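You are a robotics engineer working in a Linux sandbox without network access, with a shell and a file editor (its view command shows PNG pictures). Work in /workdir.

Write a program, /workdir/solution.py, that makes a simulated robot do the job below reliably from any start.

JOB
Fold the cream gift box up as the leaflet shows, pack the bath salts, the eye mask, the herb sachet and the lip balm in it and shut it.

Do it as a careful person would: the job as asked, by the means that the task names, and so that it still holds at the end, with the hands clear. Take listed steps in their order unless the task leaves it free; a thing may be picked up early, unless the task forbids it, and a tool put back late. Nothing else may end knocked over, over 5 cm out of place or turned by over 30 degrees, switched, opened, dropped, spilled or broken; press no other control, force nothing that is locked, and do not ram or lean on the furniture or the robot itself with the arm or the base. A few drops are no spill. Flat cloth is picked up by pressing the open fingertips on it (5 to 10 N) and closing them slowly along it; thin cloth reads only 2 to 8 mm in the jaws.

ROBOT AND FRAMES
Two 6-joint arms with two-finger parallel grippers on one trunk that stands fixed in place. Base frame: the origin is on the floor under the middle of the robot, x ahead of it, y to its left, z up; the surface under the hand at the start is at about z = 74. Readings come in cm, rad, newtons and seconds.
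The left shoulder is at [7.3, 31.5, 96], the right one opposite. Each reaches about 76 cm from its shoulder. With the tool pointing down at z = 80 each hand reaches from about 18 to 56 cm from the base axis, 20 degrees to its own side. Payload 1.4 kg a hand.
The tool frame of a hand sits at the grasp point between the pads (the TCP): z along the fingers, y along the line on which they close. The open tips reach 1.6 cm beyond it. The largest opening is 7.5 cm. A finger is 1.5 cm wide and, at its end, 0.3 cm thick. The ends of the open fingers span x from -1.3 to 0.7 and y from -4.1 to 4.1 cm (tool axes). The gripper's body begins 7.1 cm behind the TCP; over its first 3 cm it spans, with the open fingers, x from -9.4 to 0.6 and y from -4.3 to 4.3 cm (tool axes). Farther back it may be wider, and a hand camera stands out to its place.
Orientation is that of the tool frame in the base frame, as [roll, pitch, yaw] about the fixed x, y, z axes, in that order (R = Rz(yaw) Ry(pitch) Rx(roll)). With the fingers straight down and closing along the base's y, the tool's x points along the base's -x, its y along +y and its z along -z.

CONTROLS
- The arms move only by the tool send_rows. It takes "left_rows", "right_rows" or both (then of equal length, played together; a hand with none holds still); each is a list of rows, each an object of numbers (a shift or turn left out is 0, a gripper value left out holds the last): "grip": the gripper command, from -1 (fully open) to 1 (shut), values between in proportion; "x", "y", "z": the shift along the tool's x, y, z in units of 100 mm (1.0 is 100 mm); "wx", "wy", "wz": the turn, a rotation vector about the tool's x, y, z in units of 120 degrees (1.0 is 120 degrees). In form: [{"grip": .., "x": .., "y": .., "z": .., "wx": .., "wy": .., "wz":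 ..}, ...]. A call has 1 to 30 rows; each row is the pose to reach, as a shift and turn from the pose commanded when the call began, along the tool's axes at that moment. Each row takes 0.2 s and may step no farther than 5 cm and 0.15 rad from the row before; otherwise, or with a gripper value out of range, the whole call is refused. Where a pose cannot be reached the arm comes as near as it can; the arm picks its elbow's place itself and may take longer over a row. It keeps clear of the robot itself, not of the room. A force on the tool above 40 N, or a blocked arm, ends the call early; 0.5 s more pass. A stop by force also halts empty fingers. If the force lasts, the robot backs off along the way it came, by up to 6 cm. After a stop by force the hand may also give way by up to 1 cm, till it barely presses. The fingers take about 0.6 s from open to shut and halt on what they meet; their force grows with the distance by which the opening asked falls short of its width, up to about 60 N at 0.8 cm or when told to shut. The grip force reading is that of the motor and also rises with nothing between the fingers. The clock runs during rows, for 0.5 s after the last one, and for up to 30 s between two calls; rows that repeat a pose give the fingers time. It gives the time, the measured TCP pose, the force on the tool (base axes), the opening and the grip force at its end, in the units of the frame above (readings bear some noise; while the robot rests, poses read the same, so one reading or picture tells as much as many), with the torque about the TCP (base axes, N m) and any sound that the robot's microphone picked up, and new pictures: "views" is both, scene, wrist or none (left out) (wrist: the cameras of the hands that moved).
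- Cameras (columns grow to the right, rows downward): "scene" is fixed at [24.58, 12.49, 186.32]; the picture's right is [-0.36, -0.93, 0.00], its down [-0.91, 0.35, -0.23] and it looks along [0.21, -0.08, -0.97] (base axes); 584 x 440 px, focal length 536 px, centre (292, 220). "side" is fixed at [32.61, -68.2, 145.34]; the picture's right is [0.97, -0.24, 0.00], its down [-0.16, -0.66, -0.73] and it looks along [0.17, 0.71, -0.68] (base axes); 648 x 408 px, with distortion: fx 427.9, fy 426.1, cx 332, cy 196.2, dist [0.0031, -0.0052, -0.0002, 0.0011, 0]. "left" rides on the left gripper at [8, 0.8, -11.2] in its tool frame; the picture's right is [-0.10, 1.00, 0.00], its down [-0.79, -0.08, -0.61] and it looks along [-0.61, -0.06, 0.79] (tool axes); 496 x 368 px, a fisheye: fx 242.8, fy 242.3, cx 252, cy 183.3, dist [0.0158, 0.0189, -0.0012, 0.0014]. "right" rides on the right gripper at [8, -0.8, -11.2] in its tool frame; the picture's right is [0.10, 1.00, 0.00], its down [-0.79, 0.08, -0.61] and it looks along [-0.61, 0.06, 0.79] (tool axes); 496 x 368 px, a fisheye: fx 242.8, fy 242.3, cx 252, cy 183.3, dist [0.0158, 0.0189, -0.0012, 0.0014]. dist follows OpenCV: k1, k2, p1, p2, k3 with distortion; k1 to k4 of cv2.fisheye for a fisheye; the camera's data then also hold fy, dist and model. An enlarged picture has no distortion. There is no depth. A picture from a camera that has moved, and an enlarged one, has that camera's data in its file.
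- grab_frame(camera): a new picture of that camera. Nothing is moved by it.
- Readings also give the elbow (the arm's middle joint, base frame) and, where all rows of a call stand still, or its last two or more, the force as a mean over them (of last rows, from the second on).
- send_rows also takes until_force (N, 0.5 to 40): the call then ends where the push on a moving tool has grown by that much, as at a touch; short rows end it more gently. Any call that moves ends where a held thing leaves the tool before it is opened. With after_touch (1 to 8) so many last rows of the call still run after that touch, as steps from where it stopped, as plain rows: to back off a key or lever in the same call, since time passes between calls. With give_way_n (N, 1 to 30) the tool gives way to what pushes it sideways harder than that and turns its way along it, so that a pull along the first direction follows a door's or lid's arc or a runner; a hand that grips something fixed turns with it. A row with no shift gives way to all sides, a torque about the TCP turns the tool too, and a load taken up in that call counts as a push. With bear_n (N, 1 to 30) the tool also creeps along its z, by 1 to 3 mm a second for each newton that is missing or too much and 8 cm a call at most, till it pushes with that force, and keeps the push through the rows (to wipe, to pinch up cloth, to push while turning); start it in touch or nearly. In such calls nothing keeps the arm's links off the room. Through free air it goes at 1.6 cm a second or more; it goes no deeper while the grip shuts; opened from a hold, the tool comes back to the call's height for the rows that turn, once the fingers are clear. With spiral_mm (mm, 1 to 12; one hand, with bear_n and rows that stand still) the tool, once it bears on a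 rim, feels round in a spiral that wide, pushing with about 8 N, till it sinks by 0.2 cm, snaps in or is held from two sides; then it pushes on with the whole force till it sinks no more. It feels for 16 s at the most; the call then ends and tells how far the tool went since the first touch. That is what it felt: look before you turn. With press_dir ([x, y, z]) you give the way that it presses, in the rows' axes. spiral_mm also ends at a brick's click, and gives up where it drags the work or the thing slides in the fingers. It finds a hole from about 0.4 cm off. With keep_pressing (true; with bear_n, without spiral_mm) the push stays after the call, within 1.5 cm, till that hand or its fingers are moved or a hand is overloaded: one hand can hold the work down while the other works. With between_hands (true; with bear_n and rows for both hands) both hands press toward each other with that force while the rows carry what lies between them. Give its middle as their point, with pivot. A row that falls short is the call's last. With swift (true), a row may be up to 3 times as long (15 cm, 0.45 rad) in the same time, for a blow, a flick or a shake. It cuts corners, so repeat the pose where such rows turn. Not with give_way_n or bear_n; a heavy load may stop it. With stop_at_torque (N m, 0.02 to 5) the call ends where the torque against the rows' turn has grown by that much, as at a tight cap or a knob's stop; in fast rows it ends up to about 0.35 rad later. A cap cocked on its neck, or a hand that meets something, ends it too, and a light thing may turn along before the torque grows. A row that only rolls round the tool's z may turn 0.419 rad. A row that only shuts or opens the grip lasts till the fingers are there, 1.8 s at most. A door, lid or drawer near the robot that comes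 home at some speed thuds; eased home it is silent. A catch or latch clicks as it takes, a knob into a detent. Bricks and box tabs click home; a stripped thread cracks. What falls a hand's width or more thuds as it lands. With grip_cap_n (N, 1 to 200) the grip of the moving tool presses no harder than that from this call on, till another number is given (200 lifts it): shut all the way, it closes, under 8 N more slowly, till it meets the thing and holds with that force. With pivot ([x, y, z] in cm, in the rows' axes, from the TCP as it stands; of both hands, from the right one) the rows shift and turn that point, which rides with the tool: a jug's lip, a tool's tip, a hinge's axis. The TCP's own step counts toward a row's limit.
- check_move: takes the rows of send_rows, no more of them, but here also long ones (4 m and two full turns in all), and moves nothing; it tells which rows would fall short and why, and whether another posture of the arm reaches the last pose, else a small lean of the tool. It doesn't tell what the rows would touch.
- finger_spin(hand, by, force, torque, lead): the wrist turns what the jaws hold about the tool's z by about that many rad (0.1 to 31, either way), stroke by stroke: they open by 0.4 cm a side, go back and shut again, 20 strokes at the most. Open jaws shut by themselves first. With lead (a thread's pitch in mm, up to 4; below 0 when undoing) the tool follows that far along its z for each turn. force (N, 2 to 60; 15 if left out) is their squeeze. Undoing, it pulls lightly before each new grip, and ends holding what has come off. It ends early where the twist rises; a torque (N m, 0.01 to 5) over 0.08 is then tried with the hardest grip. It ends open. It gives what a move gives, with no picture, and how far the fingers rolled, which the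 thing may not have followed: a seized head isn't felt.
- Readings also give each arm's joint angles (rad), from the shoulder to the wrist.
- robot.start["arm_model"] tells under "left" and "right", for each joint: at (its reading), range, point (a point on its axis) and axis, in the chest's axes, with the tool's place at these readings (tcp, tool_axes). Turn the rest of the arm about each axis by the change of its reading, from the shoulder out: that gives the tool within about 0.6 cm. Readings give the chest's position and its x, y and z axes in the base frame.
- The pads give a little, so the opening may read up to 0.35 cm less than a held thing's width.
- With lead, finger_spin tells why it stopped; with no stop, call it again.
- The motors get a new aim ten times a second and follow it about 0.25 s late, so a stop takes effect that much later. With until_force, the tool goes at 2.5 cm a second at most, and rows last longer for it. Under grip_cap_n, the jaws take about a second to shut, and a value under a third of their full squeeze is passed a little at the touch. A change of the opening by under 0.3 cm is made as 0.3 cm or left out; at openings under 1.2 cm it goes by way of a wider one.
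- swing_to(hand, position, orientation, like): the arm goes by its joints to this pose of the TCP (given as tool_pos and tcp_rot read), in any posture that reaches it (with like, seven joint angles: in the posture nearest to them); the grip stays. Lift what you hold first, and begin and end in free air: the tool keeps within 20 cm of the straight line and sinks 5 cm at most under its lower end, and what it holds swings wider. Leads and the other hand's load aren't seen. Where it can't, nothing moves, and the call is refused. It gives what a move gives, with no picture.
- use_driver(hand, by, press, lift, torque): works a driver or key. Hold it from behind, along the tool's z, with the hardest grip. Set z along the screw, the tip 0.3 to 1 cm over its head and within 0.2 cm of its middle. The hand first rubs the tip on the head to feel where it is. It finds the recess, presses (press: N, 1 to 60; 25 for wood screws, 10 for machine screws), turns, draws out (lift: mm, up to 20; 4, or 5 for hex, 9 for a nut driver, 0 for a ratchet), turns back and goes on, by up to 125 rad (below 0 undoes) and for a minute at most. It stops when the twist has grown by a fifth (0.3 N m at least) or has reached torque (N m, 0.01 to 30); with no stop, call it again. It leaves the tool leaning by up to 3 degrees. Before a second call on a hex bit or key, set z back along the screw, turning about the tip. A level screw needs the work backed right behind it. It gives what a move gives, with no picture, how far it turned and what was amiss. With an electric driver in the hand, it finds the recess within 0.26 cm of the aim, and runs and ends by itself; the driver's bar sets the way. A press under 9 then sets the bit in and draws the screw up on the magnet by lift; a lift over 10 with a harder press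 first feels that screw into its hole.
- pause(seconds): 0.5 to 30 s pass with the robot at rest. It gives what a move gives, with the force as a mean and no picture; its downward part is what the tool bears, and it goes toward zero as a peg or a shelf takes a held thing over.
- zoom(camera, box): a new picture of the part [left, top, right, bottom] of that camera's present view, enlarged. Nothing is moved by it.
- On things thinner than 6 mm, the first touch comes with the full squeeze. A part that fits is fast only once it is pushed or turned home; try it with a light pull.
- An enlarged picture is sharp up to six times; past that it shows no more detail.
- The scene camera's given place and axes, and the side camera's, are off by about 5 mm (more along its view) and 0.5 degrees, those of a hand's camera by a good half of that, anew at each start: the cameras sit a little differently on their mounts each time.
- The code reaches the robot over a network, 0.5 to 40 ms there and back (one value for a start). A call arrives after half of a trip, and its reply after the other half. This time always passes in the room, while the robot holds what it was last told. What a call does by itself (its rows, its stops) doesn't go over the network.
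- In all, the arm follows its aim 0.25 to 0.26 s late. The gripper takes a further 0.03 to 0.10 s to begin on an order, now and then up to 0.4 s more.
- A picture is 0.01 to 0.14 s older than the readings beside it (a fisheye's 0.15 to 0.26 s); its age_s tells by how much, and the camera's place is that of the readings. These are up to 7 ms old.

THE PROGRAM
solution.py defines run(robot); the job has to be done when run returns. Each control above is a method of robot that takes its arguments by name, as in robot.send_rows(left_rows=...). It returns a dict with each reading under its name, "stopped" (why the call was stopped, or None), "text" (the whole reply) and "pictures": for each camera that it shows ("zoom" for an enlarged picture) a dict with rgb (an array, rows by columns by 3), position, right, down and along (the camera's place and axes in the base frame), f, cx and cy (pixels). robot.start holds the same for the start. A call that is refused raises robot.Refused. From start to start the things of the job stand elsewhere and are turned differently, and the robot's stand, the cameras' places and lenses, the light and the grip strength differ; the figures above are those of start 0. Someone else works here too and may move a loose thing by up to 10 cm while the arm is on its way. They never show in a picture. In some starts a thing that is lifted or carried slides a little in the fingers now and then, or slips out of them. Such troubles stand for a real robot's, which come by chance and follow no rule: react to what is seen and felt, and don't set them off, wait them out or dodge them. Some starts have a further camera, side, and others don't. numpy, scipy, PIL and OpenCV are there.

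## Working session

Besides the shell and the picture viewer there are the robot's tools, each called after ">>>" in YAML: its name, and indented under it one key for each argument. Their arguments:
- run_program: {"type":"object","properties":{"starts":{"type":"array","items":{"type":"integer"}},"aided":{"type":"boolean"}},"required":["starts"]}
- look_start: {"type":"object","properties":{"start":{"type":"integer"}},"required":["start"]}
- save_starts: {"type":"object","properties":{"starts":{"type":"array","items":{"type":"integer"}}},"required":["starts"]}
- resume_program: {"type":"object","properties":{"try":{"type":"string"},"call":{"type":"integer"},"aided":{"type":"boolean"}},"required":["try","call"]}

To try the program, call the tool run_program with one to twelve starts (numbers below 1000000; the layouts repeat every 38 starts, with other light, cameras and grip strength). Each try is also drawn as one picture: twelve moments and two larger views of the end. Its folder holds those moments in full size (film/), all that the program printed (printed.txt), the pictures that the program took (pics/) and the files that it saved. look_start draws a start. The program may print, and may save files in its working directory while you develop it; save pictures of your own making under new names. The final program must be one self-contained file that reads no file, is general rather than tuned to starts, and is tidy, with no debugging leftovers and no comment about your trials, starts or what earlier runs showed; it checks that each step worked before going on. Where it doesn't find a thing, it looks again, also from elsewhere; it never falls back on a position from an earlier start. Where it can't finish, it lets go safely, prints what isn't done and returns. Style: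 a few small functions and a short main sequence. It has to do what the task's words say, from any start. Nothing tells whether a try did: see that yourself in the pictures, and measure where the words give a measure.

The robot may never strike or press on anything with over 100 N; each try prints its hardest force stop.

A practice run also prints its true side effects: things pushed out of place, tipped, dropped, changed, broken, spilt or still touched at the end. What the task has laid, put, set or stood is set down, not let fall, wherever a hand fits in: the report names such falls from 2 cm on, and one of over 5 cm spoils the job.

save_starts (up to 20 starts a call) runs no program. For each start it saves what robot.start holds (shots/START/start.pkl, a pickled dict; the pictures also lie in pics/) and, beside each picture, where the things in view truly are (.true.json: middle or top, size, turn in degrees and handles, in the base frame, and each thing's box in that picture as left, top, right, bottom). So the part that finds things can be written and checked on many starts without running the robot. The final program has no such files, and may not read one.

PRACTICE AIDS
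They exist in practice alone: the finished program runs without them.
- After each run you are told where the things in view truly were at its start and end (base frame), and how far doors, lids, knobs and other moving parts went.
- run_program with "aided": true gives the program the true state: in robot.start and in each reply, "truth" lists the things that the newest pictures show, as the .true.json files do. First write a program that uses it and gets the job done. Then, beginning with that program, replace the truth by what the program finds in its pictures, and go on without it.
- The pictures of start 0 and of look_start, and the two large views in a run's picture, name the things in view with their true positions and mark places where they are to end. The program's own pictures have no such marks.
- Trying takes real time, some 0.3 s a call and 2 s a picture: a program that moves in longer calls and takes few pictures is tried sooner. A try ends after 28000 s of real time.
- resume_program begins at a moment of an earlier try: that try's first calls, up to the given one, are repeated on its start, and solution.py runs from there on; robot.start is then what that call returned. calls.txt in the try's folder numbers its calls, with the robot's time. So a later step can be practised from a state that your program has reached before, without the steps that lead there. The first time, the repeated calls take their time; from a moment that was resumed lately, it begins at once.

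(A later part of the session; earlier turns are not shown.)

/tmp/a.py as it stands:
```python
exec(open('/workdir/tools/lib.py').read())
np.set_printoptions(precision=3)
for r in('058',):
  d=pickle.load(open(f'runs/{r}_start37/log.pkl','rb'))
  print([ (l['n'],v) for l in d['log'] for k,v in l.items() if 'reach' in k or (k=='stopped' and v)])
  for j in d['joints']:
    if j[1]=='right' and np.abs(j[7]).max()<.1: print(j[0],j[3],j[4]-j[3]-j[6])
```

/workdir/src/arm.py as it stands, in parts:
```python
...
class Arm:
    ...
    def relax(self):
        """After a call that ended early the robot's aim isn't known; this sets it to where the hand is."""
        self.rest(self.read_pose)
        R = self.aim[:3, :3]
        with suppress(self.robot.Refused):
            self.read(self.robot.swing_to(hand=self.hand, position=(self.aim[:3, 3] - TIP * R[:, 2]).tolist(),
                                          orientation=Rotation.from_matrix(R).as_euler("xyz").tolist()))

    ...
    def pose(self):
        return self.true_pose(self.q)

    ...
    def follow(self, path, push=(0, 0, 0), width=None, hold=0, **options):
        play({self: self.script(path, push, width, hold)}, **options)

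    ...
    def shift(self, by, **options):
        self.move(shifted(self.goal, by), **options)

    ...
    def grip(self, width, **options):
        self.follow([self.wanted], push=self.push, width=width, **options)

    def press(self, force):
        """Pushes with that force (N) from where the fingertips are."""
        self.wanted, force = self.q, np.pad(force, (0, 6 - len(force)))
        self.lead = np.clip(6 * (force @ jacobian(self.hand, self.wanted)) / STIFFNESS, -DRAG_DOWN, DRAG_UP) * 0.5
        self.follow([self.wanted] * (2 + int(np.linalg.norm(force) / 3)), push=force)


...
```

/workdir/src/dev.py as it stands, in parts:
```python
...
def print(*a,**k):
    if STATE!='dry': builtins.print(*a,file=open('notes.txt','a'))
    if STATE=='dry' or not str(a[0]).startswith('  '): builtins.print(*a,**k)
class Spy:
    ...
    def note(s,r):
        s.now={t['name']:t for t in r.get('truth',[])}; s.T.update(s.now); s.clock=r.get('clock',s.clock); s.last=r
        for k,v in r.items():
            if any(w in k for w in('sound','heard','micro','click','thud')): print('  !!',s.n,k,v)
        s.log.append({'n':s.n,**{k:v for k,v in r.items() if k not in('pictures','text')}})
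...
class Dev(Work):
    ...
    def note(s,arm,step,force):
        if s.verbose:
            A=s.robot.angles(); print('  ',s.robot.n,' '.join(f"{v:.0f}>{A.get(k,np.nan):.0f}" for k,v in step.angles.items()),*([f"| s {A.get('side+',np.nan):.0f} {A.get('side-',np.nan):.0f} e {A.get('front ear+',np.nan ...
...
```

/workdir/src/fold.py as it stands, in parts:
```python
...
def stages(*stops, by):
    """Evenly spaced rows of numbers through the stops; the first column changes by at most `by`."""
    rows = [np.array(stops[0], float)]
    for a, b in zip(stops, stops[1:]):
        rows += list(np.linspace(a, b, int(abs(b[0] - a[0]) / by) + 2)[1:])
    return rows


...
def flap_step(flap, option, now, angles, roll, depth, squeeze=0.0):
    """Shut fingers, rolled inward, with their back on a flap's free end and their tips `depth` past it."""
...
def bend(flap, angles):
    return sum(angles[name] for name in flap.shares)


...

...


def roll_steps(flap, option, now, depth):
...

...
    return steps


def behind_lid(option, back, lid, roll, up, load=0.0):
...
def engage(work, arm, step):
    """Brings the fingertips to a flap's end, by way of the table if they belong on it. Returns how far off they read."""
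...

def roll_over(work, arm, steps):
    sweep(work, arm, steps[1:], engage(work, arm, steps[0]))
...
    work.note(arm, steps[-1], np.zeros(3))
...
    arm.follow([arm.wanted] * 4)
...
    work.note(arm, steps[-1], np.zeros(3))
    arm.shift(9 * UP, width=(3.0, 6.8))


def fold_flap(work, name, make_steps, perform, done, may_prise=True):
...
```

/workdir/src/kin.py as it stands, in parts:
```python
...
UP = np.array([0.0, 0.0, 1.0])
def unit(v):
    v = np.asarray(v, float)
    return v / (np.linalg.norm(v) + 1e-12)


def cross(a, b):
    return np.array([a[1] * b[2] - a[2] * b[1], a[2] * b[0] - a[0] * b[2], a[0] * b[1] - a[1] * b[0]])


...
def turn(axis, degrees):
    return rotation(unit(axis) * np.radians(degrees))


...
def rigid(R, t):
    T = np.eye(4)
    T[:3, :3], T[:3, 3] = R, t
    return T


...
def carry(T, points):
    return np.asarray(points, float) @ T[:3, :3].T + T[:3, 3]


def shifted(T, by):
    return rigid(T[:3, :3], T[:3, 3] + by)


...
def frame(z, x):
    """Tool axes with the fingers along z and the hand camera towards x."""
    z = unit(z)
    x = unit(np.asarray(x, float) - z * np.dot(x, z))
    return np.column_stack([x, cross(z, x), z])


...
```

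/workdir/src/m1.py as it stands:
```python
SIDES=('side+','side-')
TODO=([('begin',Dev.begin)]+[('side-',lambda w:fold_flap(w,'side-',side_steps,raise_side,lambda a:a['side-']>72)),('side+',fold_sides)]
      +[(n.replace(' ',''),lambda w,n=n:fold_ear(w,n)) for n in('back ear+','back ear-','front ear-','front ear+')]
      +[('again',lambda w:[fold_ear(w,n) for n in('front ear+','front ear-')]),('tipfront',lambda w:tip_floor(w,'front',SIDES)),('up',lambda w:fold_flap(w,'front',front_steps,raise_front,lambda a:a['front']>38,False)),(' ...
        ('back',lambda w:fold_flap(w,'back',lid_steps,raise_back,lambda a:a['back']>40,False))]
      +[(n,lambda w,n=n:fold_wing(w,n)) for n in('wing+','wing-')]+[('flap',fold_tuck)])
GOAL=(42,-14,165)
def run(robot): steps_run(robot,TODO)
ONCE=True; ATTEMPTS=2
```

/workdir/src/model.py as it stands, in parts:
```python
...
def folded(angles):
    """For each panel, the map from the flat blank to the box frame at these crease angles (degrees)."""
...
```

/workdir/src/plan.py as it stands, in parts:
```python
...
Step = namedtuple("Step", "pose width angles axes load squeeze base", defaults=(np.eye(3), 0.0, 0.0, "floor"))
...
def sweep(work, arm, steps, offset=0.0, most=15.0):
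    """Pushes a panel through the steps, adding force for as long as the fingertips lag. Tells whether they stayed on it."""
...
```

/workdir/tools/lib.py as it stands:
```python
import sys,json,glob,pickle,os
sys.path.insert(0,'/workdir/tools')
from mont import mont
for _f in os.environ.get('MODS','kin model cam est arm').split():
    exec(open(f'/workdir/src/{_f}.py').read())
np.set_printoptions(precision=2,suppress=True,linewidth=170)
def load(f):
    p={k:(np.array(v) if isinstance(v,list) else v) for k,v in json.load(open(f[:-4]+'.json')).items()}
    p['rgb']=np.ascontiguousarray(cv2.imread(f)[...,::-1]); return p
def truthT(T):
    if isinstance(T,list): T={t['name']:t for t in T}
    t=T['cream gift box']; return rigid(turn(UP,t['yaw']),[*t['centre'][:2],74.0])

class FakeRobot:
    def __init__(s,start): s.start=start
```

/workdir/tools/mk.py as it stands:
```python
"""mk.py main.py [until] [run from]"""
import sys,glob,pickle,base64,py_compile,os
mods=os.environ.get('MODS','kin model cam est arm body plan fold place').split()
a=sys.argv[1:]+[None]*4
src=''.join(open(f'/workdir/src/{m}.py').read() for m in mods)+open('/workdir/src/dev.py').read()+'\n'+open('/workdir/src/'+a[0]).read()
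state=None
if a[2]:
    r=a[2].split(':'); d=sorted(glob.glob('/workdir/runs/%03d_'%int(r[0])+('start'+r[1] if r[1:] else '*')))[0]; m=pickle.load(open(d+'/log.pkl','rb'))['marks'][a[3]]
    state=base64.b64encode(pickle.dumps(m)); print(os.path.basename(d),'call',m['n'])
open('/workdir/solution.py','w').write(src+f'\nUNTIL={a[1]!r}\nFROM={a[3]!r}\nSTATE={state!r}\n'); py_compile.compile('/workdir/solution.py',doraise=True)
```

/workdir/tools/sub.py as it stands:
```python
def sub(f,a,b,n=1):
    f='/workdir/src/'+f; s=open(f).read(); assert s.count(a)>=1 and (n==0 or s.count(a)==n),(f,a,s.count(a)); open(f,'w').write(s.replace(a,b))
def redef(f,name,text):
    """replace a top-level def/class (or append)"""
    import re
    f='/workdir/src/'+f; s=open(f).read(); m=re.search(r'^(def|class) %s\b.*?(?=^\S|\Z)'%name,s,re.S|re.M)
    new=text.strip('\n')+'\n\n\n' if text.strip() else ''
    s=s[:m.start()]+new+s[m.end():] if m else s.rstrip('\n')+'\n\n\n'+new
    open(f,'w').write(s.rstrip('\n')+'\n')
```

>>> resume_program:
  try: "057_start37"
  call: 312
  aided: true

```text
start 37: the program ran to its end; ended at 670 s after 79 calls; force stops 0; side effects: gift box is still touched; picture: runs/058_start37/film.png
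truly, at the start (base frame, cm): cream gift box middle [34.3, -6.1, 74.1], turned 176.0 degrees; bath salts middle [38.8, 39.3, 76.2], turned -179.0 degrees; cream gift box inside top [34.3, -6.3, 74.3], turned 176.0 degrees; eye mask middle [38.2, 31.7, 76.1], turned 176.0 degrees; herb sachet middle [37.7, 16.5, 76.1], turned 175.0 degrees; lip balm middle [38.3, 24.1, 76.2], turned -178.0 degrees; gift board middle [38.4, 27.9, 74.6], turned 178.0 degrees; cream gift box right side middle [23.3, -5.3, 74.1], turned to 0.0 degrees (shut 90.0, open 0.0); cream gift box right front ear middle [24.0, 5.1, 74.1], turned to -0.0 degrees (shut 90.0, open 0.0); cream gift box front wall middle [35.1, 4.2, 74.1], turned to -0.0 degrees (shut 90.0, open 0.0); cream gift box right back ear middle [22.5, -15.6, 74.1], turned to 0.0 degrees (shut 90.0, open 0.0); cream gift box wall top middle [35.3, 7.0, 74.1], turned to -0.0 degrees (shut 90.0, open 0.0); cream gift box back wall middle [33.6, -16.5, 74.1], turned to -0.0 degrees (shut 90.0, open 0.0); cream gift box inner wall middle [35.5, 9.7, 74.1], turned to 0.0 degrees (shut 90.0, open 0.0); cream gift box left side middle [45.4, -6.9, 74.1], turned to 0.0 degrees (shut 90.0, open 0.0); cream gift box left front ear middle [46.2, 3.6, 74.1], turned to -0.0 degrees (shut 90.0, open 0.0)
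truly, at the end (base frame, cm): cream gift box middle [36.0, -13.3, 74.1], turned -156.0 degrees; bath salts middle [38.8, 39.3, 76.2], turned -179.0 degrees; cream gift box inside top [36.1, -13.5, 74.3], turned -156.0 degrees; eye mask middle [38.2, 31.7, 76.1], turned 176.0 degrees; herb sachet middle [37.7, 16.5, 76.1], turned 175.0 degrees; lip balm middle [38.3, 24.1, 76.2], turned -178.0 degrees; cream gift box inner wall middle [32.2, -4.6, 80.3], turned to 73.0 degrees (shut 90.0, open 0.0); cream gift box back wall middle [40.1, -22.8, 74.1], turned to 0.0 degrees (shut 90.0, open 0.0); cream gift box right back ear middle [33.4, -23.1, 76.9], turned to 83.2 degrees (shut 90.0, open 0.0); cream gift box left back ear middle [45.1, -18.1, 77.0], turned to 81.2 degrees (shut 90.0, open 0.0); cream gift box wall top middle [31.5, -3.2, 78.3], turned to 11.5 degrees (shut 90.0, open 0.0); cream gift box right side middle [27.7, -16.9, 76.6], turned to 82.1 degrees (shut 90.0, open 0.0); cream gift box left side middle [44.3, -9.7, 76.6], turned to 79.6 degrees (shut 90.0, open 0.0); cream gift box front wall middle [32.2, -4.7, 76.1], turned to 52.0 degrees (shut 90.0, open 0.0); cream gift box left front ear middle [38.5, -3.6, 77.1], turned to 84.5 degrees (shut 90.0, open 0.0); cream gift box right front ear middle [27.3, -8.7, 77.0], turned to 86.8 degrees (shut 90.0, open 0.0)
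truly, parts that move: cream gift box right side turns from 90 (shut) to 0 (open) degrees: 0 at the start, 0 to 87.6 on the way, 82.1 at the end; cream gift box right front ear turns from 90 (shut) to 0 (open) degrees: -0 at the start, -0 to 148.9 on the way, 86.8 at the end; cream gift box front wall turns from 90 (shut) to 0 (open) degrees: -0 at the start, -0 to 91.8 on the way, 52 at the end; cream gift box right back ear turns from 90 (shut) to 0 (open) degrees: 0 at the start, 0 to 83.4 on the way, 83.2 at the end; cream gift box wall top turns from 90 (shut) to 0 (open) degrees: -0 at the start, -7.3 to 57.8 on the way, 11.5 at the end; cream gift box back wall turns from 90 (shut) to 0 (open) degrees: -0 at the start, -1.7 to 1.5 on the way, 0 at the end; cream gift box inner wall turns from 90 (shut) to 0 (open) degrees: 0 at the start, 0 to 125.3 on the way, 73 at the end; cream gift box left side turns from 90 (shut) to 0 (open) degrees: 0 at the start, 0 to 92.3 on the way, 79.6 at the end
clock: 565.0
left_tool_pos: [30.63, -1.42, 86.07]
left_tcp_rot: [-2.885, -0.181, -2.766]
left_force: [-0.4, -1.5, -2.4]
left_moment: [0.02, -0.07, 0.02]
left_width: 0.0
left_finger_force: 39.6
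left_joint angles: [0.695, 0.51, 0.0, 1.737, 0.75, 1.292, 1.115]
left_elbow: [17.4, 20.49, 119.1]
right_tool_pos: [33.51, -10.35, 75.82]
right_tcp_rot: [2.977, 0.024, 2.416]
right_force: [-0.8, -0.8, 3.5]
right_moment: [-0.01, -0.13, -0.01]
right_width: 0.0
right_finger_force: 39.1
right_joint angles: [0.48, 0.515, 0.0, 2.171, 0.295, 1.536, 1.208]
right_elbow: [19.3, -23.1, 118.99]
chest position: [-0.0,
== relax call 313 t=565 real 1 box [35.6, -13.2, 74.1] -157.0 0 s+=82 fE+=87 f=46 bE+=83 top=1 inner=1 s-=79 fE-=84 wing+=1 bE-=81
== crease call 328 t=598 real 42 box [36.0, -13.3, 74.2] -156.0 0 s+=82 fE+=87 f=40 bE+=83 top=1 inner=66 s-=79 fE-=84 wing+=1 bE-=81
TROUBLE the front doesn't stay up
== trouble call 391 t=670 real 143 box [36.0, -13.3, 74.1] -156.0 0 s+=82 fE+=87 f=52 bE+=83 top=12 inner=73 s-=80 fE-=84 wing+=1 bE-=81
```

```bash
cd /workdir && cat runs/058_start37/notes.txt; sed -i "s/for r in('049','057')/for r in('058',)/; s/ and j\[0\]%3==0//" /tmp/a.py; python3 /tmp/a.py | head -8
```

```text
clock: 565.0
left_tool_pos: [30.63, -1.42, 86.07]
left_tcp_rot: [-2.885, -0.181, -2.766]
left_force: [-0.4, -1.5, -2.4]
left_moment: [0.02, -0.07, 0.02]
left_width: 0.0
left_finger_force: 39.6
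left_joint angles: [0.695, 0.51, 0.0, 1.737, 0.75, 1.292, 1.115]
left_elbow: [17.4, 20.49, 119.1]
right_tool_pos: [33.51, -10.35, 75.82]
right_tcp_rot: [2.977, 0.024, 2.416]
right_force: [-0.8, -0.8, 3.5]
right_moment: [-0.01, -0.13, -0.01]
right_width: 0.0
right_finger_force: 39.1
right_joint angles: [0.48, 0.515, 0.0, 2.171, 0.295, 1.536, 1.208]
right_elbow: [19.3, -23.1, 118.99]
chest position: [-0.0,
== relax call 313 t=565 real 1 box [35.6, -13.2, 74.1] -157.0 0 s+=82 fE+=87 f=46 bE+=83 top=1 inner=1 s-=79 fE-=84 wing+=1 bE-=81
  plan 2.1 at [ 35.6  -13.2  203.01] right (-1, 0, 0, 35, 112) pin stay 1.4s
  aim 0.79 [ 0.14 -0.25 -0.23]
   321 46>46 1>6 11>6 | s 82 79 e 87 84 w 0.22 [  0.83 -12.53   5.99] lack [ 0.07 -0.2  -0.15] F [0. 0. 0.]
   322 35>28 10>11 112>116 | s 82 79 e 87 86 w 0.22 [  1.14 -10.57   3.56] lack [-0.24 -0.1   0.63] F [0. 0. 0.]
   323 35>28 10>10 112>118 | s 82 79 e 87 86 w 0.22 [  1.14 -10.57   3.56] lack [-0.24 -0.1   0.63] F [0. 0. 0.]
== crease call 328 t=598 real 42 box [36.0, -13.3, 74.2] -156.0 0 s+=82 fE+=87 f=40 bE+=83 top=1 inner=66 s-=79 fE-=84 wing+=1 bE-=81
  plan 1.3 at [ 36.   -13.3  204.02] left (0, 1, 12) pin [-0.   2.5] [0.25 0.28 0.93] [ 0.7 -0.7 -0. ] 3.2s
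  aim 0.50 [-0.   -0.02 -0.04]
   339 40>40 1>1 66>66 | s 82 79 e 87 84 w 5.7 [ -0.16 -15.42   6.06] lack [0.16 0.16 0.08] F [-0.3  1.1 -0.1]
   340 48>49 3>1 67>70 | s 82 79 e 87 84 w 5.7 [ -0.06 -13.36   6.25] lack [0.06 0.33 0.27] F [-0.  -0.   0.4]
   341 56>56 5>2 68>75 | s 82 79 e 87 84 w 5.7 [ -0.04 -12.25   6.39] lack [0.04 0.47 0.34] F [-0.  -0.   0.9]
   342 64>62 6>3 69>83 | s 82 79 e 87 84 w 5.7 [ -0.03 -11.28   6.25] lack [0.03 0.76 0.5 ] F [-0.  -0.   1.5]
   343 72>70 8>4 70>87 | s 82 79 e 87 84 w 5.7 [ -0.04 -10.28   6.05] lack [0.04 1.   0.54] F [-0. -0.  2.]
   344 75>77 9>5 76>93 | s 82 78 e 87 87 w 5.7 [-0.05 -9.38  5.65] lack [0.05 0.63 0.51] F [-0. -0.  3.]
   345 77>86 11>5 82>93 | s 82 80 e 89 99 w 5.7 [-0.06 -8.46  5.36] lack [0.06 0.2  0.32] F [-0. -0.  4.]
   346 80>92 12>5 88>93 | s 82 82 e 101 108 w 5.7 [-0.05 -7.84  5.12] lack [0.05 0.01 0.06] F [-0. -0.  5.]
   347 83>92 15>6 90>94 | s 81 83 e 100 107 w 4.18 [-0.08 -7.09  5.27] lack [ 0.08 -0.31 -0.46] F [-0. -0.  5.]
   348 85>92 19>6 93>95 | s 82 82 e 99 103 w 3.77 [-0.12 -6.64  5.24] lack [ 0.12 -0.37 -0.81] F [ 0.2 -0.8  6.4]
   349 88>92 22>7 95>95 | s 82 83 e 98 103 w 3.4 [-0.15 -6.1   5.19] lack [ 0.15 -0.55 -1.13] F [ 0.4 -1.8  8.4]
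   350 88>91 22>8 95>96 | s 82 83 e 98 103 w 3.4 [-0.15 -6.1   5.12] lack [ 0.15 -0.55 -1.07] F [ 0.6 -2.7 10.2]
   351 88>91 32>8 96>97 | s 82 84 e 98 103 w 3.4 [-0.14 -6.07  5.05] lack [ 0.14 -0.64 -1.51] F [ 0.7 -3.4 11.2]
   352 88>91 32>8 96>100 | s 83 85 e 97 102 w 3.4 [-0.17 -6.09  4.94] lack [ 0.17 -0.62 -1.4 ] F [ 0.9 -3.9 12.3]
   353 89>90 41>16 97>121 | s 85 85 e 90 90 w 2.89 [-0.17 -6.37  3.37] lack [ 0.17 -0.46 -0.3 ] F [ 0.9 -4.2 12.5]
   354 89>90 51>22 98>124 | s 86 86 e 90 90 w 2.52 [-0.18 -6.61  3.12] lack [ 0.18 -0.38 -0.46] F [ 0.8 -3.6 10.7]
   355 89>90 61>28 98>125 | s 86 86 e 90 90 w 2.07 [-0.16 -6.78  2.9 ] lack [ 0.16 -0.42 -0.58] F [ 0.7 -3.2  9.6]
   356 90>90 70>41 99>124 | s 87 87 e 90 90 w 1.48 [-0.21 -7.11  2.76] lack [ 0.21 -0.32 -0.7 ] F [ 0.7 -3.   8.9]
   357 90>91 80>54 100>123 | s 87 87 e 90 90 w 0.96 [-0.14 -7.39  2.61] lack [ 0.14 -0.3  -0.72] F [ 0.7 -3.   8.6]
   358 90>91 80>58 100>122 | s 88 88 e 90 90 w 0.81 [-0.14 -7.45  2.55] lack [ 0.14 -0.24 -0.66] F [0. 0. 0.]
  plan 0.1 at [ 36.   -13.3  204.02] left (0, 1, 12) pin stay 0.1s
  aim 0.37 [ 0.13 -0.02  0.03]
   367 52>52 28>28 73>74 | s 82 80 e 87 84 w 6.77 [ -0.02 -12.66   5.21] lack [ 0.02 -0.02  0.18] F [-0.4  0.9 -0.2]
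   368 61>64 22>30 78>78 | s 82 80 e 87 98 w 6.77 [  0.21 -11.26   5.17] lack [-0.21  0.52  0.2 ] F [-0.  -0.   3.2]
   369 71>76 17>30 83>78 | s 84 84 e 101 113 w 5.96 [ 0.2  -9.75  5.23] lack [-0.2   0.32  0.07] F [-0.  -0.   4.1]
   370 80>85 12>31 88>77 | s 87 91 e 110 126 w 4.44 [ 0.17 -8.01  5.15] lack [-0.17  0.19  0.04] F [-0. -0.  5.]
   371 83>86 15>32 90>78 | s 82 92 e 89 125 w 4.14 [ 0.08 -7.23  5.01] lack [-0.08 -0.17 -0.19] F [-0. -0.  5.]
   372 85>85 19>32 93>78 | s 82 92 e 89 124 w 3.85 [ 0.03 -6.57  4.94] lack [-0.03 -0.44 -0.51] F [ 0.1 -0.3  5.6]
   373 88>86 22>28 95>82 | s 82 92 e 89 124 w 3.48 [ 0.   -6.44  4.99] lack [-0.   -0.21 -0.94] F [ 0.2 -1.   6.9]
   374 88>86 22>28 95>82 | s 82 92 e 89 124 w 3.48 [ 0.03 -6.43  5.01] lack [-0.03 -0.22 -0.96] F [ 0.5 -2.2  9.1]
   375 88>87 32>27 96>83 | s 82 92 e 89 124 w 3.48 [ 0.03 -6.38  5.06] lack [-0.03 -0.33 -1.52] F [ 0.7 -3.  10.4]
   376 88>87 32>26 96>83 | s 82 92 e 89 124 w 3.48 [ 0.05 -6.34  5.07] lack [-0.05 -0.37 -1.53] F [ 0.8 -3.6 11.7]
   377 89>90 41>10 97>99 | s 82 92 e 90 124 w 3.29 [ 0.04 -6.22  5.11] lack [-0.04 -0.6  -2.04] F [ 0.9 -4.  12.1]
   378 89>90 41>10 97>99 | s 82 92 e 90 124 w 3.29 [ 0.04 -6.22  5.11] lack [-0.04 -0.6  -2.04] F [ 1.  -4.3 12.8]
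   379 89>91 51>-3 98>111 | s 82 92 e 94 122 w 3.07 [ 0.06 -6.22  5.15] lack [-0.06 -0.77 -2.49] F [ 1.1 -4.5 12.8]
   380 89>91 51>-3 98>111 | s 82 92 e 94 122 w 3.07 [ 0.06 -6.23  5.16] lack [-0.06 -0.76 -2.5 ] F [ 1.1 -4.5 13.2]
   381 89>91 61>-7 98>115 | s 83 92 e 93 120 w 3.0 [ 0.06 -6.27  5.16] lack [-0.06 -0.92 -2.84] F [ 1.1 -4.6 13. ]
   382 89>91 61>-7 98>116 | s 83 92 e 93 120 w 3.0 [ 0.07 -6.28  5.18] lack [-0.07 -0.91 -2.86] F [ 1.2 -4.6 13.3]
   383 90>91 70>-6 99>115 | s 83 92 e 93 120 w 3.0 [ 0.05 -6.28  5.18] lack [-0.05 -1.15 -3.12] F [ 1.2 -4.6 13. ]
   384 90>91 70>-6 99>115 | s 83 92 e 93 119 w 3.0 [ 0.05 -6.27  5.19] lack [-0.05 -1.16 -3.13] F [ 1.2 -4.5 13.1]
   385 90>91 80>-4 100>114 | s 83 92 e 94 119 w 3.0 [ 0.05 -6.27  5.2 ] lack [-0.05 -1.42 -3.31] F [ 1.2 -4.5 12.7]
   386 90>91 80>-3 100>113 | s 83 92 e 94 119 w 3.0 [-0.02 -6.26  5.18] lack [ 0.02 -1.43 -3.29] F [ 1.2 -4.4 12.9]
   387 90>91 80>-3 100>113 | s 83 92 e 94 118 w 3.0 [ 0.05 -6.23  5.15] lack [-0.05 -1.46 -3.26] F [0. 0. 0.]
TROUBLE the front doesn't stay up
== trouble call 391 t=670 real 143 box [36.0, -13.3, 74.1] -156.0 0 s+=82 fE+=87 f=52 bE+=83 top=12 inner=73 s-=80 fE-=84 wing+=1 bE-=81
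[]
314 [0.482 0.514 2.171 0.294 1.537 1.209] [ 0.003  0.005  0.007  0.006  0.003 -0.003]
315 [0.48  0.469 2.163 0.361 1.536 1.206] [ 0.005  0.004  0.006 -0.005  0.004  0.   ]
317 [1.092 1.018 0.964 1.496 2.02  0.689] [-0.006  0.003 -0.002 -0.004  0.001 -0.002]
319 [1.079 1.03  0.933 1.515 2.02  0.691] [-0.002  0.004 -0.004  0.     0.    -0.005]
320 [1.039 1.007 1.111 1.341 2.027 0.651] [ 0.004  0.001 -0.001  0.004  0.005  0.001]
321 [1.035 0.985 1.138 1.338 2.044 0.643] [ 0.     0.005 -0.005  0.001 -0.01   0.   ]
324 [0.684 0.584 1.788 0.662 1.301 0.224] [ 0.001  0.    -0.004  0.012 -0.004  0.006]
```

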